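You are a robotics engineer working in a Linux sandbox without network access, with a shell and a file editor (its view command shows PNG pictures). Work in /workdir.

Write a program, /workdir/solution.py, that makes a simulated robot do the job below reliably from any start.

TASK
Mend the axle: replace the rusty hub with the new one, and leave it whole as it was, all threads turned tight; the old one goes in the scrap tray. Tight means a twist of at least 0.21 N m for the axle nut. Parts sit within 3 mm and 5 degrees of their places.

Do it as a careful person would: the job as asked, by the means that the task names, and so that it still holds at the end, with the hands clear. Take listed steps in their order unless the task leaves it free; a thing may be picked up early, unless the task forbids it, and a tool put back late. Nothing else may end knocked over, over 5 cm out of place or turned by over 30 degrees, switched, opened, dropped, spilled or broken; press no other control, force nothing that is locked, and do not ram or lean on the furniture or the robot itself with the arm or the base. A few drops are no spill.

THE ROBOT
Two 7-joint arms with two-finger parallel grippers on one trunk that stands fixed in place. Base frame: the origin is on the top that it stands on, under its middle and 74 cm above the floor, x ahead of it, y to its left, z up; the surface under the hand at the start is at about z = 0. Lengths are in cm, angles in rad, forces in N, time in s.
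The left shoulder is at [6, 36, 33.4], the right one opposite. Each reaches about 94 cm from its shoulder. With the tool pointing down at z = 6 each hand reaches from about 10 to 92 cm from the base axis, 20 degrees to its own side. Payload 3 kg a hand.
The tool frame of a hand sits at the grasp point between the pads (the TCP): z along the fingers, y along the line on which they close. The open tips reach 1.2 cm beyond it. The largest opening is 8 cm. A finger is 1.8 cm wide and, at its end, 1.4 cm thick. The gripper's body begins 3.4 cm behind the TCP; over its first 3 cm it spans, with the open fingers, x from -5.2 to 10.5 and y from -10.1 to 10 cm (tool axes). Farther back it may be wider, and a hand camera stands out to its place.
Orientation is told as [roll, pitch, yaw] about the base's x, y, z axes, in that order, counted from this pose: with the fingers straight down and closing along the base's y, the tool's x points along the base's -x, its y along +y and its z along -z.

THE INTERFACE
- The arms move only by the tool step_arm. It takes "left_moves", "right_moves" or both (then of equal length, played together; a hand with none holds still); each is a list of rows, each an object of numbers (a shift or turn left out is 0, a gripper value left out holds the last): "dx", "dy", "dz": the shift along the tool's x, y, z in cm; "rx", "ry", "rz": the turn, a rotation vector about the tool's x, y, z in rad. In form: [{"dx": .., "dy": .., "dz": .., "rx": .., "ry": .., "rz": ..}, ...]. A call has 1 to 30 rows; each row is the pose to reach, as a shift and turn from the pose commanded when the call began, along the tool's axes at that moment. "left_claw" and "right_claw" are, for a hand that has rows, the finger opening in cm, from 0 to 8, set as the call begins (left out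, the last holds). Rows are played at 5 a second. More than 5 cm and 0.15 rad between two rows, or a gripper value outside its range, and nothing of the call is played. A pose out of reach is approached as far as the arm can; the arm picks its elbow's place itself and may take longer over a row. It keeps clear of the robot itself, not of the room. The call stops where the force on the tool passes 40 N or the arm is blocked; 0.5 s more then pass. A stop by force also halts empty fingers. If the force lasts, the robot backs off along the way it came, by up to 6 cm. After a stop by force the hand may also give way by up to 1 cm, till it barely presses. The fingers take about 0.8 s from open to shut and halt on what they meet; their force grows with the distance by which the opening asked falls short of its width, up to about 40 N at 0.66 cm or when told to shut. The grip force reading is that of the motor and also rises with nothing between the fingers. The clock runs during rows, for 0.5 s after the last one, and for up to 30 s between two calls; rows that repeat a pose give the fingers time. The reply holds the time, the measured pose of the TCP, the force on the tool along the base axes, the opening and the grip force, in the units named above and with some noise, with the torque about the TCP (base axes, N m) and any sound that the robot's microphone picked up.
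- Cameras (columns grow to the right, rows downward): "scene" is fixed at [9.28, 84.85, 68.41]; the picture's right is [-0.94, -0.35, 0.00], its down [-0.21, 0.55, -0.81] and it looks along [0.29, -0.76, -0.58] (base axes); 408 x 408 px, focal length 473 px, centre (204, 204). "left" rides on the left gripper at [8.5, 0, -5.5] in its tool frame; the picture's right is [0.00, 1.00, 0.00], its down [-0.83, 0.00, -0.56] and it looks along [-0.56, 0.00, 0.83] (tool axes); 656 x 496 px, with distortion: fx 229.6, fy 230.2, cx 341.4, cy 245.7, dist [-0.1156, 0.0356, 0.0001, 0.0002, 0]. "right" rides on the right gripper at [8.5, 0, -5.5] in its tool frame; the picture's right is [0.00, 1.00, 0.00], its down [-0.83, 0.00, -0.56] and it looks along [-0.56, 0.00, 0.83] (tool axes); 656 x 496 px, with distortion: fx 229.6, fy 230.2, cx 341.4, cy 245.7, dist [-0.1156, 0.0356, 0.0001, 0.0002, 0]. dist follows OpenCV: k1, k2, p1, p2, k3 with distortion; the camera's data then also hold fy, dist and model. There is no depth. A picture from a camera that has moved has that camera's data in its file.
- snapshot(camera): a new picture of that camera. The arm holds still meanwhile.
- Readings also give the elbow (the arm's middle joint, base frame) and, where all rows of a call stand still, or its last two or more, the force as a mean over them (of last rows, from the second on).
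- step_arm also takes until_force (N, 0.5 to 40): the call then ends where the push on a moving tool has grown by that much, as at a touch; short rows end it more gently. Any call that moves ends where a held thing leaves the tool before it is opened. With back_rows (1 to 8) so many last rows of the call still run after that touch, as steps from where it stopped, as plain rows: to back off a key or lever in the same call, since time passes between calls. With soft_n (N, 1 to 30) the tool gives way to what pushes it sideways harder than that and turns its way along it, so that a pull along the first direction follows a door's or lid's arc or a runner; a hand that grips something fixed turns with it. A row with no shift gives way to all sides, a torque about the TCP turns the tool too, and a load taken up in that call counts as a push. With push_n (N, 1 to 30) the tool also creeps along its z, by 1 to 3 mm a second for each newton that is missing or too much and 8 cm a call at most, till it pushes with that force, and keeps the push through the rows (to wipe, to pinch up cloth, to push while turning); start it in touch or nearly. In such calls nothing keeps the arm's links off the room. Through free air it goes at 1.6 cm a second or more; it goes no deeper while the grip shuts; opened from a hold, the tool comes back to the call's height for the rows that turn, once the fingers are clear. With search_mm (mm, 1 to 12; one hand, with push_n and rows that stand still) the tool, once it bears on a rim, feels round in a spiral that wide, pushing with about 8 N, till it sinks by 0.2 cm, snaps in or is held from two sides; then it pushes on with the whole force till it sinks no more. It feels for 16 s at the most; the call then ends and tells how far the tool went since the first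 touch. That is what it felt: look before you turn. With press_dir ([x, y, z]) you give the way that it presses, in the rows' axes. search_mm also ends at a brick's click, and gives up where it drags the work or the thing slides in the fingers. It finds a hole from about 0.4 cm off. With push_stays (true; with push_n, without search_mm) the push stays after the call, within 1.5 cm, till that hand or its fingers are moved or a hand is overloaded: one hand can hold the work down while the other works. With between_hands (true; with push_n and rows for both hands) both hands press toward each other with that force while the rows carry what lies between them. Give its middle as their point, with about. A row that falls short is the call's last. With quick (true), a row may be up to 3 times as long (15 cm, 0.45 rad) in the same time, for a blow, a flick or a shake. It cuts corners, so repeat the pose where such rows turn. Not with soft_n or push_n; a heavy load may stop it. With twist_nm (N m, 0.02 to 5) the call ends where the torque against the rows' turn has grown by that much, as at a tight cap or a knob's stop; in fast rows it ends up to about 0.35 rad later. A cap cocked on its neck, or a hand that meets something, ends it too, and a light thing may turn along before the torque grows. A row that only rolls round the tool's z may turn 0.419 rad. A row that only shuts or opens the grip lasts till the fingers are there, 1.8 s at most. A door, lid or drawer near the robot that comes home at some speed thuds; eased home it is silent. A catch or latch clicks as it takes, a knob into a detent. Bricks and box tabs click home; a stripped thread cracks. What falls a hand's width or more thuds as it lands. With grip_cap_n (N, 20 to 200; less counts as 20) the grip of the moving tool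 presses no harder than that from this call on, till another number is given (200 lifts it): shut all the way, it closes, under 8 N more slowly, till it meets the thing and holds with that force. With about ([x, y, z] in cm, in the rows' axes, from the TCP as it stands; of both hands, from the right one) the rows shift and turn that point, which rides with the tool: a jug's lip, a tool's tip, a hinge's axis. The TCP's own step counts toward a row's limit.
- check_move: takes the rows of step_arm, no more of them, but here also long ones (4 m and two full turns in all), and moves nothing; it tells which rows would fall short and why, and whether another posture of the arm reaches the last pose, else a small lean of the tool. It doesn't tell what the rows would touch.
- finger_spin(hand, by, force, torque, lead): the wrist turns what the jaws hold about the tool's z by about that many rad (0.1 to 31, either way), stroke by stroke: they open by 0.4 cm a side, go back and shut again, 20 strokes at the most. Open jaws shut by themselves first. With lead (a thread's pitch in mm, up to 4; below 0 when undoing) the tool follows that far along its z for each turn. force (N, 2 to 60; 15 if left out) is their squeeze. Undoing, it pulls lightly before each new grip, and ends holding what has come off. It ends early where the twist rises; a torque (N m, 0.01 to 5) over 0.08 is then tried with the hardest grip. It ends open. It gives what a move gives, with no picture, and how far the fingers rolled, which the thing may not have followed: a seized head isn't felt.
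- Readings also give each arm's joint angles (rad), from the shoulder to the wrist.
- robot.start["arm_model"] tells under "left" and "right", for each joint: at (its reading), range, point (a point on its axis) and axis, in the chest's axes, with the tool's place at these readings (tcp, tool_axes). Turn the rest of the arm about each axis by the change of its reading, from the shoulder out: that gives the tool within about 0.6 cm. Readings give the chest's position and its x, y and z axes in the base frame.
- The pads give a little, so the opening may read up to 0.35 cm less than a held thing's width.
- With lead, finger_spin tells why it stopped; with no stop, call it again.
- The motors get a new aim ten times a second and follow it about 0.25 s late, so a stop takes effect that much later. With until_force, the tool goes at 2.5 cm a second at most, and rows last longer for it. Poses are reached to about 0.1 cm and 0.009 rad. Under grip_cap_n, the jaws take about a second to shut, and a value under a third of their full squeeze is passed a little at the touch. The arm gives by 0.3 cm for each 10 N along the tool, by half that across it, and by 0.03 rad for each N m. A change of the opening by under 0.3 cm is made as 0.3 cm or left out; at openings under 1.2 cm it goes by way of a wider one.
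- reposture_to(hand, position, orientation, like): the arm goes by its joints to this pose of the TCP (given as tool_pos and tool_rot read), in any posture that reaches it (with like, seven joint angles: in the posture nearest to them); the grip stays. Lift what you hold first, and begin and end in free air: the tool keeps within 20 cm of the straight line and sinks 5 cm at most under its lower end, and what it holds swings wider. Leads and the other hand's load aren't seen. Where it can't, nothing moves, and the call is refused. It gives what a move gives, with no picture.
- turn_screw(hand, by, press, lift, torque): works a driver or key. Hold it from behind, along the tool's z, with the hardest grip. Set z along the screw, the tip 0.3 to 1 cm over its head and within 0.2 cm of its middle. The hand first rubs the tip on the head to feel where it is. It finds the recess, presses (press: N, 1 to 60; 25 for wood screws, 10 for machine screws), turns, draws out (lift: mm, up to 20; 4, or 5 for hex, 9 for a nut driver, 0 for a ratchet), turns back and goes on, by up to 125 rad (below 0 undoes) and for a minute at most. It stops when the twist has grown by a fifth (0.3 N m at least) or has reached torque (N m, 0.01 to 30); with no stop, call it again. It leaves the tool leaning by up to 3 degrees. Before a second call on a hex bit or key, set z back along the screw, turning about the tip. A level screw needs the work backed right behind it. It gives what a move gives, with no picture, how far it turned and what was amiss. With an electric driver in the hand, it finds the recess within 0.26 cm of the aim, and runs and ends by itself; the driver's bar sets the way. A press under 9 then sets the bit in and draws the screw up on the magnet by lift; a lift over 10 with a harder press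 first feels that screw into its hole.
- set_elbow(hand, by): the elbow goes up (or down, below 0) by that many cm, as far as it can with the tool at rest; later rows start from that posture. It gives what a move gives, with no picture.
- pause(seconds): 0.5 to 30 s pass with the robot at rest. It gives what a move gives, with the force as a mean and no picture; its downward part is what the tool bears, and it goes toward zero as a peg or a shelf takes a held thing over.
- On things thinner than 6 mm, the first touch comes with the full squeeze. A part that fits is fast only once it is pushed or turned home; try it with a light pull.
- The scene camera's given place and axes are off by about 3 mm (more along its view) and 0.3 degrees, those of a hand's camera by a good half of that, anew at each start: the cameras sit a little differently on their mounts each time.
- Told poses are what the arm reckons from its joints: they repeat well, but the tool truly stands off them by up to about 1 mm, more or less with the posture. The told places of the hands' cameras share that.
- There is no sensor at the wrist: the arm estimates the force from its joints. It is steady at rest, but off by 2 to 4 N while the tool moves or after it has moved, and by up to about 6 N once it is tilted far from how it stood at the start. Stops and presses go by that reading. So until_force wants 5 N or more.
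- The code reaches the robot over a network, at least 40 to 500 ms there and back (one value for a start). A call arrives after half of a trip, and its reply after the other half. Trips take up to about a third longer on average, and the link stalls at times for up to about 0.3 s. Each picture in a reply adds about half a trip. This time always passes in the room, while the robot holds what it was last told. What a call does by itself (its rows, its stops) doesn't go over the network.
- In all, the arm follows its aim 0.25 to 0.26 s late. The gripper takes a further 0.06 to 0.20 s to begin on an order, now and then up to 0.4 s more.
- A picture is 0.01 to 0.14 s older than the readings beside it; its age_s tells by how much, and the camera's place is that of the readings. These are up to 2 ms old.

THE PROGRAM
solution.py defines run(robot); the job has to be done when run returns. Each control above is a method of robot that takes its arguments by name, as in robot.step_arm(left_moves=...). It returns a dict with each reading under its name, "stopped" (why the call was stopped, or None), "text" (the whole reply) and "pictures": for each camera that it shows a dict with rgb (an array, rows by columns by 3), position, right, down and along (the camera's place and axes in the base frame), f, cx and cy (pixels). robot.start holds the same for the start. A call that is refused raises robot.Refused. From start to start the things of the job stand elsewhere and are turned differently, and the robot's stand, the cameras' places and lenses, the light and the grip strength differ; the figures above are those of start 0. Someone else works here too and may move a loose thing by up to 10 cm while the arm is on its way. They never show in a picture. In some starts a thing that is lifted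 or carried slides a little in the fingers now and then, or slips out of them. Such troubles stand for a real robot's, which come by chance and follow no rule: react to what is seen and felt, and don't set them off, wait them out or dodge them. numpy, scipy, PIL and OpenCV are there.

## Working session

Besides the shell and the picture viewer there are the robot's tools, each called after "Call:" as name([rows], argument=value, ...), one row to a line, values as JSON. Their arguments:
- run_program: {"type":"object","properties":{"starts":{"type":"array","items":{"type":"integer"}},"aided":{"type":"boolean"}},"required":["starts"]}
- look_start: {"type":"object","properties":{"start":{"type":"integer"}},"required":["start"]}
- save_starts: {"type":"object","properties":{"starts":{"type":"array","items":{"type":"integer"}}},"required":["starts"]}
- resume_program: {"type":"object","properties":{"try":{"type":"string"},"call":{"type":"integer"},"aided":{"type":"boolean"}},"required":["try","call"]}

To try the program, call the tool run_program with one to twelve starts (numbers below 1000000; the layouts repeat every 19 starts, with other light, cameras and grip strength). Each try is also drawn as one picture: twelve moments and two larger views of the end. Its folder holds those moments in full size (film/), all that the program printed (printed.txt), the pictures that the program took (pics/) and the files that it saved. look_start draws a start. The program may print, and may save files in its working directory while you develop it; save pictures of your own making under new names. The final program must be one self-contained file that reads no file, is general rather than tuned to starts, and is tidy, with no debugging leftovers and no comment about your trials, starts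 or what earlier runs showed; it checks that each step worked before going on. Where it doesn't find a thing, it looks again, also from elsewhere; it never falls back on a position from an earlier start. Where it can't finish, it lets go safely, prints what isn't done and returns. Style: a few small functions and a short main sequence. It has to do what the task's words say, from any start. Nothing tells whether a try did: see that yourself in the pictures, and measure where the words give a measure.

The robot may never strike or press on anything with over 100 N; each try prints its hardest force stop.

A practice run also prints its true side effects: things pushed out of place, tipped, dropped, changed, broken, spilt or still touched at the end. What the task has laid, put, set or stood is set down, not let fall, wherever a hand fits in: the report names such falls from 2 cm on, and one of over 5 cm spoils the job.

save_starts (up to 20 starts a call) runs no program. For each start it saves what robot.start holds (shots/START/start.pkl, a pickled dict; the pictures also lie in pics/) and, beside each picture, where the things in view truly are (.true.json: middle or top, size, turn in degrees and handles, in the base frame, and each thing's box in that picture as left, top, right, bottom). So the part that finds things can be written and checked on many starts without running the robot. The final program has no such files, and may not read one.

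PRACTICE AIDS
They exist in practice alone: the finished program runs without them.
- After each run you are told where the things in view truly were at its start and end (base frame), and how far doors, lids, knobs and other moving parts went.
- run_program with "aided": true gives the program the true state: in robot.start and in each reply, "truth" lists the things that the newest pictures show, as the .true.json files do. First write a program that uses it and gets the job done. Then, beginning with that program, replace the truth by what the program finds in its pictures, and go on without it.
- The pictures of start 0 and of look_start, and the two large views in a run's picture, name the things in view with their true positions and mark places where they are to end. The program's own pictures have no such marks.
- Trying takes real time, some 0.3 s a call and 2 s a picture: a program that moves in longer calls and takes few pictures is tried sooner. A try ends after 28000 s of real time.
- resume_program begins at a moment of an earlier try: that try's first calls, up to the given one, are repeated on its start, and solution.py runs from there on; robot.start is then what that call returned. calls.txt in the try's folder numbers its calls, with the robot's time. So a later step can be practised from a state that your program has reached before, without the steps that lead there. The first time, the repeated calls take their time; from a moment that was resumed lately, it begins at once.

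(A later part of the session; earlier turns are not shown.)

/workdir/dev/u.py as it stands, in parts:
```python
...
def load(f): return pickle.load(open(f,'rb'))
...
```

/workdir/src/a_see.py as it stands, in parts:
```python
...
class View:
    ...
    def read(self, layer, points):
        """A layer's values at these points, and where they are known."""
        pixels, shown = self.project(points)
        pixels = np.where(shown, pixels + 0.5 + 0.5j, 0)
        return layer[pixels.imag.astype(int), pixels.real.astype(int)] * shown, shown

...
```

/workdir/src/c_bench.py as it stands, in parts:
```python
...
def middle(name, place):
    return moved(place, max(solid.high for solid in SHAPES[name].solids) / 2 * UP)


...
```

View /workdir/v/m.png

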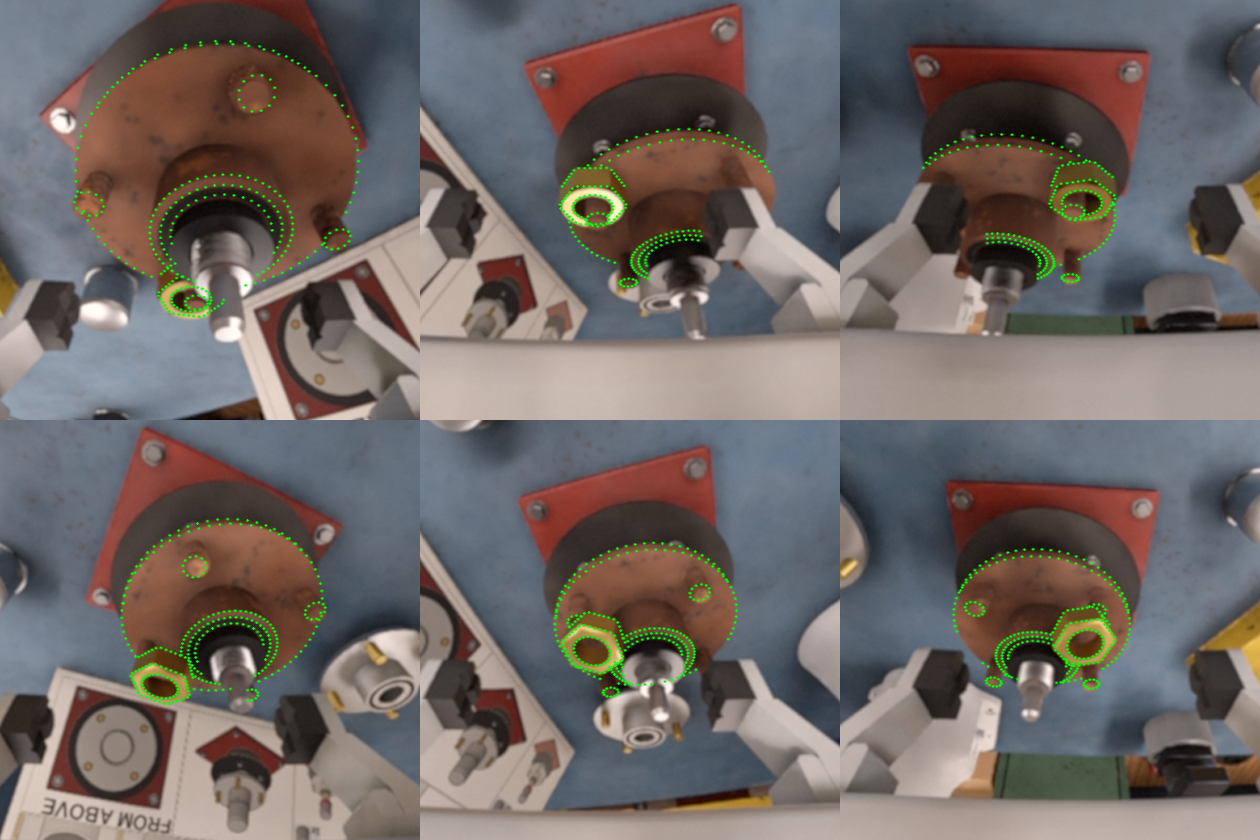

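```bash
cat /tmp/bash_jobs.1000/842c79731660/stdout /tmp/bash_jobs.1000/842c79731660/stderr
```

```text
('new hub', 'true 0') 26 0.99 0.99 0.99!34.79.144(e0.5,t0) 1.04 1.06 1.10!34.80.128(e0.5,t0) 1.11 1.12 1.22 1.27
('rusty hub', 'false') 6 0.13 0.14 0.17 0.17 0.17 0.21
('rusty hub', 'true 0') 13 0.61 0.63 0.63 0.64 0.65 0.66 0.67 0.67 0.76
('rusty hub', 'true 180') 29 0.25!37.20.641(e4.4,t-80) 0.52!37.20.445(e0.5,t10) 0.53 0.54 0.55 0.58!37.16.448(e0.2,t9) 0.59!37.20.407(e0.5,t-2) 0.61 0.67!37.20.665(e0.1,t10) 0.69 0.71!37.20.675(e0.3,t10) 0.84
('spacer', 'false') 17 0.21 0.22 0.24 0.24 0.26 0.29 0.33 0.84 0.90 0.91 0.97 0.97
('spacer', 'true 0') 23 0.59 0.62 0.66 0.67 0.67 0.75 0.87 0.89 0.95 1.00
('spacer', 'true 180') 8 0.89 0.92 0.94 0.94 0.95 0.97 1.00 1.01
('spacer', 'true 45') 2 0.33 0.46
time 10.9 46.7
T 037_start20 [641, 644, 647] 0.25 e4.4 [ 30.89 -22.51   6.11] 90.0 True ([33.0, -24.8, 3.0], 170)
T 037_start20 [129, 132, 135] 0.33 e0.1 [29.79  9.05 13.49] 29.0 True ([29.8, 9.1, 13.4], 29)
T 037_start20 [120, 123, 126] 0.46 e0.1 [29.8   9.04 13.44] 30.0 True ([29.8, 9.1, 13.4], 29)
T 037_start20 [445, 449, 452] 0.52 e0.5 [ 27.52 -15.83   2.63] 180.0 True ([27.2, -16.0, 3.0], 170)
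T 038_start20 [205, 208, 211] 0.53 e0.2 [24.17 -6.29  2.84] 172.0 False ([24.2, -6.2, 3.0], 171)
T 037_start20 [355, 359, 362] 0.54 e0.4 [ 23.17 -12.     2.6 ] 170.0 True ([23.1, -11.9, 3.0], 170)
T 037_start20 [376, 379, 383] 0.55 e0.4 [ 24.35 -13.08   2.78] 169.0 True ([24.1, -12.8, 3.0], 170)
F 038_start26 [193, 196, 199] 0.29 e8.4 [35.66  8.52  6.7 ] 90.0 True ([35.2, 1.9, 1.5], 0)
F 037_start20 [165, 167, 170, 172, 174] 0.33 e52.7 [68.95 42.4   1.74] 90.0 True ([29.8, 9.1, 13.4], 29)
F 037_start13 [322, 325] 0.84 e99.0 [41.67 22.16  0.46] 0.0 True None
F 037_start17 [249, 252, 255] 0.90 e99.0 [43.78 36.6   0.36] 0.0 True None
F 038_start24 [308, 311, 314] 0.91 e99.0 [48.75 19.58  0.48] 0.0 True None
F 037_start13 [280, 296, 300] 0.97 e99.0 [41.65 22.14  0.51] 0.0 True None
F 037_start24 [244, 247, 250] 0.97 e99.0 [40.88 21.33  0.42] 0.0 True None

real	11m37.142s
user	22m49.049s
sys	0m10.202s
```

View /workdir/v/m.png

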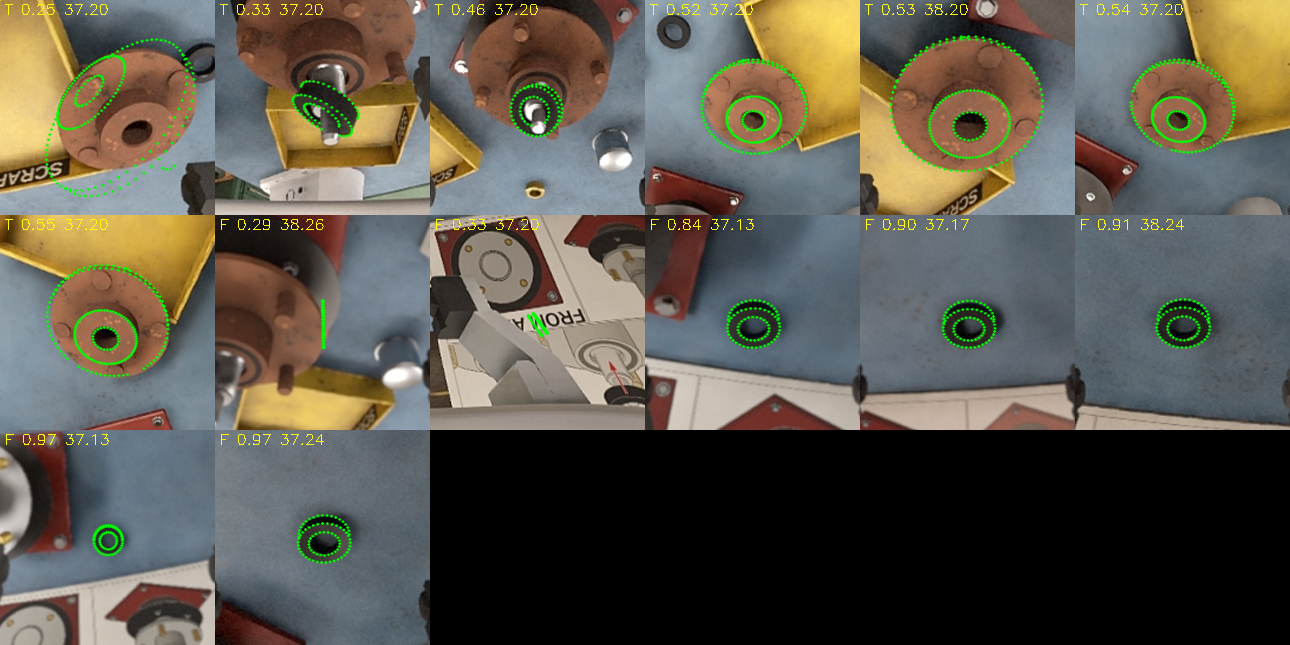

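```bash
cd /workdir && cat > dev/t57.py <<'EOF'
exec(open('/workdir/dev/u.py').read())
G,R=load('/workdir/dev/last.pkl')
for g,(m,e,dt,tt,p) in zip(G,R):
    if 0.25<e<2.5 and g['t']['tilt']<5: print(g['name'],g['run'],g['ns'],round(m,2),middle(g['name'],p),middle(g['name'],p)-g['t']['centre'],round(tt))
EOF
python3 dev/t57.py
```

```text
new hub 033_start94 [136, 138, 141, 143, 145, 148, 151, 155] 1.04 [20.27 17.55  2.37] [ 0.27  0.05 -0.23] 36
new hub 034_start79 [144, 146, 149, 151, 153, 157, 161, 165] 0.99 [25.98 29.71  2.87] [0.38 0.21 0.27] 36
new hub 034_start80 [128, 130, 133, 135, 137, 140, 143, 147] 1.1 [30.07 24.88  2.21] [-0.13  0.18 -0.39] 35
```

```bash
cd /workdir && ls && cat mk.sh && wc -l src/*.py && cp -r src src_v6
```

```text
__pycache__
dev
ev.sh
lg.sh
mk.sh
pics
runs
shots
sm.sh
solution.py
src
src_v1
src_v2
src_v3
src_v4
src_v5
start0
v
#!/bin/sh
# mk.sh [debug files...]: build solution.py
cd /workdir; cat src/a_see.py src/b_move.py src/c_bench.py src/d_job.py "$@" > solution.py; python3 -m py_compile solution.py && wc -l solution.py
  398 src/a_see.py
  200 src/b_move.py
  246 src/c_bench.py
  464 src/d_job.py
   37 src/x_capdata.py
   14 src/x_data.py
   11 src/x_flip.py
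    9 src/x_hub.py
   23 src/x_right.py
   19 src/y_drops.py
   71 src/z_debug.py
 1492 total
```

```bash
cd /workdir && cat src/a_see.py
```

```text
"""Mend the axle: strip it, scrap the rusty hub and build it up again on the new one.

One arm works at a time, guided by its own camera. Lengths are in cm, angles in rad.
A pose is a 4 x 4 matrix; a part's own frame has its origin in the middle of its underside.
"""
from collections import namedtuple
from contextlib import suppress
from itertools import islice, product, repeat

import cv2
import numpy as np
from scipy import ndimage
from scipy.optimize import least_squares
from scipy.spatial.transform import Rotation

UP = np.array([0.0, 0.0, 1.0])


class Setback(Exception):
    """A step did not work and can be tried again."""


class GiveUp(Exception):
    """The job cannot be finished."""


# ---------------------------------------------------------------- poses

def pose(position=(0, 0, 0), turn=(0, 0, 0)):
    """The pose with this position and rotation vector."""
    matrix = np.eye(4)
    matrix[:3, :3] = Rotation.from_rotvec(turn).as_matrix()
    matrix[:3, 3] = position
    return matrix


def tool_pose(position, yaw, lean=0.0, roll=0.0):
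    """A pose of the hand; a lean raises the camera's side."""
    matrix = pose(position)
    matrix[:3, :3] = Rotation.from_euler("xyz", [roll, lean, yaw]).as_matrix() * [-1, 1, -1]
    return matrix


def shifted(matrix, shift):
    return pose(shift) @ matrix


def difference(start, end):
    """The shift and the rotation vector from one pose to the other."""
    turn = Rotation.from_matrix(end[:3, :3] @ start[:3, :3].T).as_rotvec()
    return np.r_[end[:3, 3] - start[:3, 3], turn]


def blend(start, end, share):
    """The pose that lies this share of the way from start to end."""
    change = share * difference(np.eye(4), np.linalg.inv(start) @ end)
    return start @ pose(change[:3], change[3:])


def moved(matrix, points):
    return np.asarray(points) @ matrix[:3, :3].T + matrix[:3, 3]


def heading(vector):
    return np.arctan2(vector[1], vector[0])


def lying(place):
    """Whether a thing's axis is nearer to level than to plumb."""
    return abs(place[2, 2]) < 0.5


def wrapped(angle, period=2 * np.pi):
    return (angle + period / 2) % period - period / 2


def grid(*axes):
    return np.stack(np.meshgrid(*axes, indexing="ij"), -1).reshape(-1, len(axes))


def ring(radius, z, angles, sides=0):
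    """Points on a circle, or on a polygon with a flat that far out along x."""
    if sides:
        radius = radius / np.cos(wrapped(angles, 2 * np.pi / sides))
    return np.c_[radius * np.cos(angles), radius * np.sin(angles), np.full(len(angles), z)]


def around(count):
    return (np.arange(count) + 0.5) * 2 * np.pi / count


# ---------------------------------------------------------------- the things

Solid = namedtuple("Solid", "radius low high sides at bore", defaults=[0, (0, 0), -np.inf])
Rim = namedtuple("Rim", "radius z sides at", defaults=[0, (0, 0)])
Shape = namedtuple("Shape", "solids rims colour skin period")

STUDS = grid([-3.54, 3.54], [-3.54, 3.54])
HUB_SOLIDS = ([Solid(2.6, 0, 5.2), Solid(3.0, 0, 1.8), Solid(6.1, 1.8, 2.6)]
              + [Solid(0.55, 2.6, 4.4, at=at) for at in STUDS])
HUB_RIMS = ([Rim(6.1, 2.6), Rim(6.1, 1.8), Rim(3.0, 0), Rim(1.25, 0)] + [Rim(r, 5.2) for r in (2.6, 2.22, 1.85, 1.25)]
            + [Rim(0.55, 4.4, at=at) for at in STUDS])
SHAPES = {
    "axle": Shape([Solid(7.5, 0, 0.8, 4), Solid(7.4, 4.2, 4.9), Solid(2.0, 0, 6.2), Solid(1.2, 0, 10.6),
                   Solid(1.0, 0, 13.3), Solid(0.42, 0, 15.2)],
                  [Rim(7.5, 0.8, 4), Rim(7.4, 4.93), Rim(2.0, 6.2)], "rust", Rim(8.5, 0.8), np.pi / 2),
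    "rusty hub": Shape(HUB_SOLIDS, HUB_RIMS, "rust", Rim(4.4, 2.6), np.pi / 2),
    "new hub": Shape(HUB_SOLIDS, HUB_RIMS, "grey", Rim(4.0, 2.6), np.pi / 2),
    "spacer": Shape([Solid(1.8, 0, 0.9)], [Rim(1.8, 0), Rim(1.8, 0.9), Rim(1.07, 0.9)],
                    "grey", Rim(1.4, 0.45), 0),
    "nut": Shape([Solid(1.5, 0, 1.3, 6)], [Rim(1.5, 0.1, 6), Rim(1.5, 1.3, 6), Rim(1.0, 0), Rim(1.0, 1.4)],
                 "yellow", Rim(1.25, 0.7), np.pi / 3),
    "cap": Shape([Solid(2.35, 0, 3.9), Solid(2.2, 0, 4.27)],
                 [Rim(2.12, 0.03), Rim(2.2, 4.27), Rim(2.55, 0.35), Rim(2.35, 3.9)], "grey", Rim(1.2, 2.15), 0),
    "tray": Shape([Solid(9.5, 0, 0.4, 4), Solid(9.5, 0, 3.5, 4, bore=9.1)], [Rim(9.5, 3.5, 4)],
                  "yellow", Rim(8.5, 2.0, 4), np.pi / 2),
}


def rim_points(rim, angles):
    return ring(rim.radius, rim.z, angles, rim.sides) + np.r_[rim.at, 0]


def distance_to(things, points):
    """How far each point lies outside the nearest of these things (below 0: inside)."""
    nearest = np.full(points.shape[:-1], np.inf)
    for name, place in things.items():
        x, y, z = np.moveaxis(moved(np.linalg.inv(place), points), -1, 0)
        for solid in SHAPES[name].solids:
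            out = np.hypot(x - solid.at[0], y - solid.at[1])
            if solid.sides:
                out = out * np.cos(wrapped(np.arctan2(y, x), 2 * np.pi / solid.sides))
            out = np.maximum(out - solid.radius, solid.bore - out)
            over = np.maximum(solid.low - z, z - solid.high)
            gap = np.where((out > 0) & (over > 0), np.hypot(out, over), np.maximum(out, over))
            nearest = np.minimum(nearest, gap)
    return nearest


def unhidden(points, eye, things):
    """Which of the points the eye sees past these things."""
    towards = (eye - points) / np.linalg.norm(eye - points, axis=1, keepdims=True)
    return (distance_to(things, points[:, None] + towards[:, None] * np.geomspace(0.2, 12, 20)[:, None]) > -0.04).all(1)


def outline(name, things, eye, spacing, gleams=(-0.5, 0, 0.5)):
    """Pairs of close points along those edges of a thing that the eye sees, in the thing's frame.

    The cap's wall shows by its flanks. A lying cap shows by its two ends and by gleams, a lying nut by its corners.
    """
    shape, place, pairs = SHAPES[name], things[name], []
    for rim in shape.rims[:2] if name == "cap" and lying(place) else shape.rims:
        angles = around(12 * int(np.clip(rim.radius / spacing / 2, 1, 6)))
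        pairs.append(np.stack([rim_points(rim, angles + d) for d in (0, 0.01)], 1))
    wall, seen_from = shape.solids[0], moved(np.linalg.inv(place), eye)
    if name == "cap" and np.hypot(*seen_from[:2]) > 2 * wall.radius:
        flank = np.arccos(wall.radius / np.hypot(*seen_from[:2]))
        angles = heading(seen_from) + np.r_[-flank, flank, gleams * int(lying(place))]
        for z in np.arange(wall.low + 0.8, wall.high, spacing):
            pairs.append(np.stack([ring(wall.radius, z + d, angles) for d in (0, 0.02)], 1))
    if name == "nut" and lying(place):
        pairs += [np.stack([ring(wall.radius, z + d, around(6), 6) for d in (0, 0.02)], 1) for z in (0.4, 0.7, 1.0)]
    pairs = np.concatenate(pairs)
    return pairs[unhidden(moved(place, pairs[:, 0]), eye, things)]


# ---------------------------------------------------------------- pictures

class View:
    """A picture of the hand's camera, with its colours and edges."""

    def __init__(self, picture, opening, mount, white):
        self.picture, self.opening, self.mount = picture, opening, mount
        self.eye = np.array(picture["position"])
        self.axes = np.array([picture["right"], picture["down"], picture["along"]])
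        rgb = picture["rgb"].astype(np.float32) / np.float32(white)
        red, green, blue = cv2.split(cv2.GaussianBlur(rgb, (0, 0), 1.0) + 4)
        warmth = (red - blue) / (red + blue)
        table = (warmth < -0.08) & (warmth > -0.45) & (blue > green) & (green > 1.08 * red)
        self.layers = {"table": table, "grey": ~table & (abs(warmth) < 0.22),
                       "rust": (warmth > 0.22) & (2 * green < red + blue),
                       "yellow": (warmth > 0.22) & (2 * green >= red + blue)}
        self.layers["hollow"] = self.layers["grey"] & (green < 0.9 * np.median(green[:300]))
        self.tone = cv2.GaussianBlur(np.sqrt(rgb), (0, 0), 0.8)
        du, dv = (cv2.Scharr(self.tone, -1, *order, scale=1 / 32) for order in ((1, 0), (0, 1)))
        uu, vv, uv = (cv2.GaussianBlur(p.sum(2), (0, 0), 1.0) for p in (du * du, dv * dv, du * dv))
        self.slant = ((uu - vv + 2j * uv) / (uu + vv + 0.15)).astype(np.complex64)

    def project(self, points, mount=None):
        """The pixels of these points, and whether they are in the picture and clear of the hand."""
        mount = self.mount if mount is None else mount
        x, y, depth = np.moveaxis(moved(pose(mount[:3], mount[3:]), (points - self.eye) @ self.axes.T), -1, 0)
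        x, y = x / np.maximum(depth, 0.1), y / np.maximum(depth, 0.1)
        lens, square = self.picture, x * x + y * y
        k1, k2, p1, p2, k3 = lens["dist"]
        gain = 1 + square * (k1 + square * (k2 + square * k3))
        u = lens["f"] * (x * gain + 2 * p1 * x * y + p2 * (square + 2 * x * x)) + lens["cx"]
        v = lens["fy"] * (y * gain + 2 * p2 * x * y + p1 * (square + 2 * y * y)) + lens["cy"]
        rows, columns = self.slant.shape
        inner, outer = (self.opening / 2 - 0.2) / 10.8, (self.opening / 2 + 1.9) * (0.075 + 0.11 * y)
        hand = (y > 0.68) | ((y > 0.22) & (abs(x) > inner) & (abs(x) < outer + 0.25 * (y - 0.22)))
        shown = (depth > 1) & (square < 4) & (u > 2) & (u < columns - 3) & (v > 2) & (v < rows - 3) & ~hand
        return u + 1j * v, shown

    def read(self, layer, points):
        """A layer's values at these points, and where they are known."""
        pixels, shown = self.project(points)
        pixels = np.where(shown, pixels + 0.5 + 0.5j, 0)
        return layer[pixels.imag.astype(int), pixels.real.astype(int)] * shown, shown

    def edge_match(self, pairs):
        """Near 1 where the picture has an edge along a pair of points, around 0 elsewhere."""
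        along = np.diff(self.project(pairs)[0])[..., 0]
        slant, shown = self.read(self.slant, pairs[..., 0, :])
        return -(slant * np.exp(-2j * np.angle(along))).real, shown

    def edges_near(self, pairs, reach):
        """The strongest edge across each pair: which pairs have one, its pixel and its normal."""
        pixels, shown = self.project(pairs)
        normals = 1j * np.exp(1j * np.angle(pixels[:, 1] - pixels[:, 0]))
        steps = np.arange(-reach - 0.5, reach + 0.6, 0.25)
        line = pixels[:, :1] + normals[:, None] * steps
        tones = np.stack([ndimage.map_coordinates(channel, [line.imag, line.real], order=1, mode="nearest")
                          for channel in cv2.split(self.tone)], -1)
        rise = ndimage.gaussian_filter1d(np.linalg.norm(tones[:, 4:] - tones[:, :-4], axis=2), 1.5, mode="nearest")
        best = rise.argmax(1)
        found = shown[:, 0] & (best > 0) & (best < rise.shape[1] - 1) & (rise.max(1) > 0.3)
        return found, (pixels[:, 0] + normals * steps[2:-2][best])[found], normals[found]


def share(readings):
    """The mean of what several views read, along the last axis; what is mostly unseen counts less."""
    total = sum(values.sum(-1) for values, _ in readings)
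    count = sum(shown.sum(-1) for _, shown in readings)
    return total / np.maximum(count, 0.6 * readings[0][1].shape[-1] * min(len(readings), 2) + 1e-9)


def colour_share(name, place, views, shifts=np.zeros(3)):
    """How much of a thing at this place, or shifted from it, shows the thing's colour."""
    shape = SHAPES[name]
    skin = moved(place, rim_points(shape.skin, around(8))) + shifts[..., None, :]
    if name == "cap":  # its sides mirror the table
        skin = skin + 1.9 * UP
    return share([view.read(view.layers[shape.colour], skin) for view in views])


def side_match(name, place, views):
    """A small gain or loss by the marks that tell a part's ends apart.

    These are the new hub's brass studs, the cap's hollow mouth and the dark corners of the nut's underside.
    """
    signs, top = [0.0], SHAPES[name].solids[-1].high
    for view, (z, outward) in product(views, ((0, -1), (top, 1))):
        eye = moved(np.linalg.inv(place), view.eye) - z * UP
        if outward * eye[2] < 0.2 * np.linalg.norm(eye):
            continue
        if name == "new hub" and outward > 0:
            brass, shown = view.read(view.layers["yellow"], moved(place, np.c_[STUDS, np.full(4, 3.8)]))
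            signs.extend(4.0 * brass[shown] - 2)
        if name == "cap":
            hollow, shown = view.read(view.layers["hollow"], moved(place, ring(1.2, z, around(8))))
            signs.extend(outward * (1 - 2.0 * hollow[shown]))
        if name == "nut":
            corner, face = (view.read(view.tone[..., 0], moved(place, ring(r, z, around(6))))[0] for r in (1.58, 1.25))
            signs.extend(outward * np.clip(6 * (corner - 0.8 * face) / (face + 1e-6), -1, 1))
    return 0.15 * np.mean(signs)


def edge_share(name, things, views, shifts=np.zeros(3), least=20):
    """How well the pictures show the outline of a thing at its place, or shifted from it.

    It counts for less where fewer than least points of it are seen in a picture.
    """
    outlines = [moved(things[name], outline(name, things, view.eye, 0.5)) for view in views]
    readings = [view.edge_match(pairs + shifts[..., None, None, :]) for view, pairs in zip(views, outlines)]
    count = sum(shown.sum(-1) for _, shown in readings)
    return sum(values.sum(-1) for values, _ in readings) / np.maximum(count, least * len(views))


def shows_through(name, place, others, views):
    """How well the pictures show those edges of the other things that a thing at this place would hide."""
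    values = [np.zeros(5 * len(views))]
    for view, other in product(views, others):
        pairs = moved(others[other], outline(other, others, view.eye, 0.2, ()))
        match, shown = view.edge_match(pairs[~unhidden(pairs[:, 0], view.eye, {name: place})])
        values.append(match[shown])
    return np.concatenate(values).mean()


def fit(names, things, views, spread, mount_spread=None, reaches=(4, 2.5, 1.5, 1.5)):
    """Move the named things as one till their edges lie on those in the pictures.

    spread says how far off they may be: across their axis, along it and in tilt. With mount_spread
    the camera's mount is corrected as well. Edges are sought within reaches, in pixels. Returns the new places.
    """
    first, mount, (across, along, tilt) = things[names[0]], views[0].mount, spread
    scales = np.r_[across, across, along, tilt, tilt, 0.1 * bool(SHAPES[names[0]].period), mount_spread or []]
    relative = {name: np.linalg.inv(first) @ things[name] for name in names}
    start, values = mount.copy(), np.zeros(len(scales))

    def state(values):
        change = values * scales
        return first @ pose(change[:3], change[3:6]), start + change[6:] if mount_spread else start

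    def misfit(values):
        place, mounted = state(values)
        gaps = [((view.project(moved(place, points), mounted)[0] - pixels) / normals).real
                for view, points, pixels, normals in sightings]
        gaps = np.concatenate(gaps)
        return np.r_[np.sign(gaps) * np.sqrt(np.log1p((gaps / max(0.5, reach / 8)) ** 2)) * 0.5, values]

    places = {name: things[name] for name in names}
    for reach in reaches:
        sightings = []
        for view in views:
            pairs = np.concatenate([moved(relative[name], outline(name, things | places, view.eye, 0.2, ()))
                                    for name in names])
            found, pixels, normals = view.edges_near(moved(places[names[0]], pairs), reach)
            sightings.append((view, pairs[found, 0], pixels, normals))
        values = least_squares(misfit, values, max_nfev=12).x
        place, mount[:] = state(values)
        places = {name: place @ relative[name] for name in names}
    return places


def best_shift(name, things, views, shifts):
    """The thing's place, shifted to where its outline matches best."""
    return shifted(things[name], shifts[edge_share(name, things, views, shifts).argmax()])


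def best_turn(name, things, views):
    """The thing's place, turned about its own axis to where its outline matches best."""
    period = SHAPES[name].period
    turns = [things[name] @ pose(turn=angle * UP) for angle in np.arange(-period / 2, period / 2, 0.05)]
    return max(turns, key=lambda turn: edge_share(name, things | {name: turn}, views, least=500), default=things[name])


def matches(name, rest, spots, views):
    """How well the pictures show a thing that lies in this way, at each of the spots."""
    colour, scores = colour_share(name, rest, views, spots), np.zeros(len(spots))
    likely = np.argsort(-colour)[:min(3000, max(1, np.sum(colour > 0.4)))]
    eyes = [view.eye - spots[0] if np.ptp(spots[:, 0]) < 10 else 100 * UP for view in views]
    readings = [view.edge_match(moved(rest, outline(name, {name: rest}, eye, 0.7)) + spots[likely, None, None])
                for view, eye in zip(views, eyes)]
    scores[likely] = share(readings) * np.minimum(colour[likely] / 0.7, 1)
    return scores


def search(name, rests, spots, views):
    """The best place among the spots for each of these ways to lie, the likeliest first."""
    scores = np.array([matches(name, rest, spots, views) for rest in rests])
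    return [shifted(rests[way], spots[scores[way].argmax()]) for way in np.argsort(-scores.max(1))]


class Room:
    """Where the table is bare, and what else stands on it.

    Space is empty above every point behind which some picture shows the table or a known thing.
    The unseen space beside the table counts as taken.
    """

    CORNER, SIZE = np.array([-8, -55, 0]), (92, 140, 54)

    def __init__(self, views, things):
        cells = grid(*map(np.arange, self.SIZE)) + self.CORNER
        empty = np.any([view.read(self.open_ground(view, things), cells)[0] for view in views], 0).reshape(self.SIZE)
        empty[..., 29] = True
        heights, table = empty.argmax(2), np.zeros(self.SIZE[:2], np.uint8)
        cv2.fillConvexPoly(table, cv2.convexHull(cv2.findNonZero(np.uint8(heights == 0))), 1)
        inner = ndimage.binary_erosion(table, iterations=2)
        covered = ndimage.binary_opening(inner & (heights > 0))
        heights = np.where(ndimage.distance_transform_edt(1 - table) > 7, 36, heights * covered)
        self.gaps = ndimage.distance_transform_edt(np.arange(self.SIZE[2]) >= heights[..., None])
        self.bare = ndimage.distance_transform_edt(inner & ~covered)

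    @staticmethod
    def open_ground(view, things):
        ground = cv2.morphologyEx(np.uint8(view.layers["table"]), cv2.MORPH_OPEN, np.ones((5, 5)))
        for name, place in things.items():
            for solid in SHAPES[name].solids:
                hull = [ring(solid.radius + 1.2, z, around(24), solid.sides) for z in (solid.low, solid.high + 2)]
                pixels, shown = view.project(moved(place, np.concatenate(hull)))
                if shown.any():
                    cv2.fillConvexPoly(ground, cv2.convexHull(np.int32(np.c_[pixels.real, pixels.imag][shown])), 1)
        return ground

    def gap(self, points):
        """The distance from these points to the nearest obstacle."""
        return ndimage.map_coordinates(self.gaps, np.moveaxis(points - self.CORNER, -1, 0), order=1, mode="nearest")

    def in_sight(self, points, eye):
        """Whether the eye sees these points well clear of all obstacles."""
        rays = points[..., None, :] + np.linspace(0, 0.8, 16)[:, None] * (eye - points)[..., None, :]
        return self.gap(rays).min(-1) > 2

    def bare_around(self, points):
        """How far the table is bare around these points."""
        return ndimage.map_coordinates(self.bare, (points - self.CORNER)[:, :2].T, order=1)
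```

```bash
cd /workdir && cat src/b_move.py
```

```text
# ---------------------------------------------------------------- the arms

WRIST_MIDDLE = -0.785  # of the last joint's range
ROW_KEYS = ("dx", "dy", "dz", "rx", "ry", "rz")


def angles_of(tool):
    """Yaw, lean and roll of a hand's pose."""
    return Rotation.from_matrix(tool[:3, :3] * [-1, 1, -1]).as_euler("xyz")[::-1]


def spaced(first, change, step, turn, scale=1):
    """Three coordinates and three angles at even steps after the first ones, till they have changed by this much."""
    count = max(np.linalg.norm(change[:3] * scale) / step, np.linalg.norm(change[3:]) / turn, 1)
    return np.linspace(first, first + change, int(np.ceil(count)) + 1)[1:]


def between(start, end, step):
    """Poses of the hand on the straight way after start, up to end."""
    first, last = (np.r_[tool[:3, 3], angles_of(tool)] for tool in (start, end))
    change = np.r_[(last - first)[:3], wrapped(last - first)[3:]]
    return [tool_pose(values[:3], *values[3:]) for values in spaced(first, change, step, 0.12)]


class Hand:
    """One arm with its camera, moved by poses in the base frame: pose is the measured one, aimed the commanded."""

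    def __init__(self, robot, side):
        self.robot, self.side, self.sign = robot, side, 1 if side == "left" else -1
        self.shoulder = np.array([6.0, 36.0 * self.sign, 33.4])
        self.rest = tool_pose((32, 60 * self.sign, 48), 0.7 * self.sign)
        self.plain = tool_pose((60, 24 * self.sign, 43), 0)
        self.mount = np.zeros(6)  # how far the camera sits off its told place
        self.white = np.median(robot.start["pictures"][side]["rgb"][450:, 150:500], (0, 1))  # the gripper's body
        self.heard = []
        self.note(robot.start)

    def note(self, reply):
        roll, lean, yaw = reply[f"{self.side}_tool_rot"]
        self.aimed = self.pose = tool_pose(reply[f"{self.side}_tool_pos"], yaw, lean, roll)
        self.opening, self.elbow = reply[f"{self.side}_opening"], np.array(reply[f"{self.side}_elbow"])
        self.joints = np.array(reply[f"{self.side}_joint angles"])
        self.stopped = reply.get("stopped") or ""
        self.heard += [line for line in reply.get("text", "").splitlines() if line.startswith("heard")]

    def look(self):
        picture = self.robot.snapshot(camera=self.side)["pictures"][self.side]
        return View(picture, self.opening, self.mount, self.white / self.white[1])

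    def span(self, points):
        """How far out from the shoulder these points lie."""
        return np.linalg.norm((points - self.shoulder)[..., :2], axis=-1)

    def yaw_at(self, point, twist=0.0):
        """The hand's yaw at this point with the last joint at this angle."""
        return heading(point - self.shoulder) + self.sign * twist

    def twist_at(self, tool):
        """The last joint's angle at this pose."""
        turn = self.sign * (angles_of(tool)[0] - self.yaw_at(tool[:3, 3]))
        return WRIST_MIDDLE + wrapped(turn - WRIST_MIDDLE)

    def wrist_at(self, tool):
        """Where the forearm ends at this pose."""
        behind = moved(tool, (0, 0, -21))
        inward = np.cross(tool[:3, 2], np.cross(self.shoulder - behind, tool[:3, 2]))
        return behind + 8.8 * inward / np.linalg.norm(inward)

    def stretch(self, tool):
        return np.linalg.norm(self.wrist_at(tool) - self.shoulder)

    def strain(self, tool):
        """How awkward a pose is.

        The elbow may be folded or stretched, the wrist straight, the hand far round, or the arm close to the robot.
        """
        arm, twist = self.wrist_at(tool) - self.shoulder, self.twist_at(tool)
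        reach, outward = self.stretch(tool), arm[:2] / np.linalg.norm(arm[:2])
        slope = np.arcsin(arm[2] / reach) - np.arccos(np.clip((reach ** 2 + 475) / (78.6 * reach), -1, 1)) - 0.21
        bend = tool[:3, 2] @ np.r_[np.sin(slope) * outward, -np.cos(slope)]
        line = np.linspace(self.shoulder, moved(tool, (0, 0, -21)))[:, :2]
        to_trunk, to_other_arm = (np.linalg.norm(line - spot, axis=1).min() for spot in (0, (6, -36 * self.sign)))
        return (0.3 * max(0, 28 - reach, reach - 64) + 6 * max(0, 0.3 - bend) + 3 * max(0, 18 - to_trunk)
                + max(0, 25 - to_other_arm) + 3 * max(0, abs(twist - WRIST_MIDDLE) - 2.2)
                + 0.5 * abs(twist) + 0.2 * abs(twist - self.joints[6]))

    def balls(self, tool, opening):
        """Centres and radii of balls that cover the fingers, the body, the camera and the wrist."""
        half, wrist = opening / 2, self.wrist_at(tool)
        across = np.cross(UP, wrist - self.shoulder) / self.span(wrist)
        balls = np.array([(0, half + 0.7, 0.3, 0.9), (0, half + 1.0, -1.3, 1.2), (0, half + 1.8, -3, 1.4),
                          (0, 0, -6.2, 2.8), (0, 3.6, -6.2, 2.8), (0, 7.3, -6.2, 2.8), (0, 6.5, -8.5, 3.4),
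                          (-3, 0, -5.6, 2.3), (-3, 3.5, -5.6, 2.3), (-3, 7, -5.6, 2.3), (4.5, 0, -6, 2.6),
                          (1.6, 8.7, -4.9, 1.6), (-1.2, 8.7, -4.9, 1.6), (1.6, 5.6, -4.9, 1.6),
                          (8.3, 1.5, -5.7, 2.4), (0, 0, -13, 5.5), (0, 0, -19, 6), (0, 0, -25, 6)])
        balls = np.unique(np.vstack([balls, balls * [1, -1, 1, 1]]), axis=0)
        centres = np.vstack([moved(tool, balls[:, :3]), wrist + np.outer([-8, 0, 8], across)])
        return centres, np.r_[balls[:, 3], 6, 6, 6]

    def route(self, target, step, turn=0.12):
        """Poses on an arc round the shoulder, up to the target; the hand turns the way that the wrist can."""
        first, last = (np.r_[self.span(tool[:3, 3]), self.yaw_at(tool[:3, 3]), tool[2, 3], angles_of(tool)]
                       for tool in (self.aimed, target))
        change = last - first
        change[1] = wrapped(change[1])
        halfway = change[1] + self.sign * (WRIST_MIDDLE - self.joints[6])
        change[3] = halfway + wrapped(change[3] - halfway)
        return [tool_pose(np.r_[self.shoulder[:2] + span * np.array([np.cos(swing), np.sin(swing)]), z], *angles)
                for span, swing, z, *angles in spaced(first, change, step, turn, [1, max(first[0], last[0]), 1])]

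    def moves(self, path):
        rows = [difference(np.eye(4), np.linalg.inv(self.aimed) @ tool) for tool in path]
        return {f"{self.side}_moves": [dict(zip(ROW_KEYS, map(float, row))) for row in rows]}

    def reaches(self, target, above):
        """Whether the arm gets above the target and from there down to it."""
        path = self.route(shifted(target, above * UP), 25, 0.8) + [target]
        return "every row is in reach" in self.robot.check_move(**self.moves(path))["text"]

    def play(self, path, **options):
        """Play poses as rows. Returns False if the arm stopped on the way."""
        for first in range(0, len(path), 24):
            rows = between(self.aimed, path[first], 4.5) + path[first + 1:first + 24]
            self.note(self.robot.step_arm(**self.moves(rows), **options))
            if "left the tool" in self.stopped:
                raise Setback("it slipped out of the fingers")
            if self.stopped:
                return False
            if np.linalg.norm(difference(self.pose, rows[-1])[:3]) < 0.25:
                self.aimed = blend(rows[-1], self.pose, 0.3)
        return True

    def go(self, *stations, step=4.0, slack=1.5):
        """Move through free air."""
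        path = [tool for a, b in zip((self.aimed,) + stations, stations) for tool in between(a, b, step)]
        if not self.play(path + path[-1:]):
            raise Setback(f"the arm was stopped ({self.stopped})")
        if np.linalg.norm(difference(self.pose, stations[-1])[:3]) > slack:
            raise Setback("the arm did not get there")

    def aim(self, target):
        """Go to a pose close by, as exactly as the arm can."""
        for slack in (0.07, 0.11, 0.11):
            if np.linalg.norm(difference(self.pose, target) * [1, 1, 0.3, 4, 4, 2]) > slack:
                self.go(target, step=1.0, slack=0.7)

    def raise_elbow(self):
        """Bring the elbow back up if it has swung out to a side."""
        sideways = np.cross(UP, self.wrist_at(self.pose) - self.shoulder)
        if abs((self.elbow - self.shoulder) @ sideways) > 9 * np.linalg.norm(sideways):
            self.note(self.robot.set_elbow(hand=self.side, by=20))

    def tangled(self):
        return abs(self.joints[2]) > 1.4 or abs(self.joints[4]) > 1.9

    def untangle(self):
        """Take a plain posture high above the table, at a place where the upper arm stands straight up."""
        self.rise(max(self.plain[2, 3] - self.pose[2, 3], 0.1), step=4.0)
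        self.play(self.route(self.plain, 4.0))
        with suppress(self.robot.Refused):
            self.note(self.robot.reposture_to(hand=self.side, position=self.plain[:3, 3].tolist(),
                                              orientation=[0, 0, 0], like=[0, 0, 0, 1.8, 0, 1.35, 0]))

    def rise(self, height, step=2.0):
        """Go straight up by this much, or as far as the arm reaches."""
        self.go(shifted(self.aimed, height * UP), step=step, slack=np.inf)

    def feel(self, height, step=0.3):
        """Go straight up or down to this height, or till something is in the way. Returns True in that case."""
        path = between(self.aimed, shifted(self.aimed, (height - self.aimed[2, 3]) * UP), step)
        return not self.play(path + path[-1:], until_force=8)

    def press(self, force, rows=2, **options):
        """Push straight down with this force."""
        down = self.pose[:3, :3].T @ -UP
        self.play([self.aimed] * rows, push_n=force, press_dir=[float(v) for v in down], **options)
        self.aimed = self.pose

    def jaws(self, opening):
        if abs(min(opening, 8) - self.opening) > 0.3:
            self.play([self.aimed], **{f"{self.side}_claw": float(min(opening, 8))})

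    def spin(self, way, goal, **options):
        """Turn the nut between the fingers some way down (1) or up (-1) its thread. Returns True at the goal."""
        self.note(self.robot.finger_spin(hand=self.side, by=25 * way, force=30, lead=1.5 * way, **options))
        if self.stopped and goal not in self.stopped:
            raise Setback(f"it does not turn as it should ({self.stopped})")
        return bool(self.stopped)

    def tug(self):
        """Grip and pull lightly. Returns True if the thing comes along, else lets go of it."""
        start = self.aimed
        self.jaws(0)
        if not self.feel(start[2, 3] + 0.8, 0.1):
            return True
        self.jaws(self.opening + 1.6)
        self.aim(start)
        return False
```

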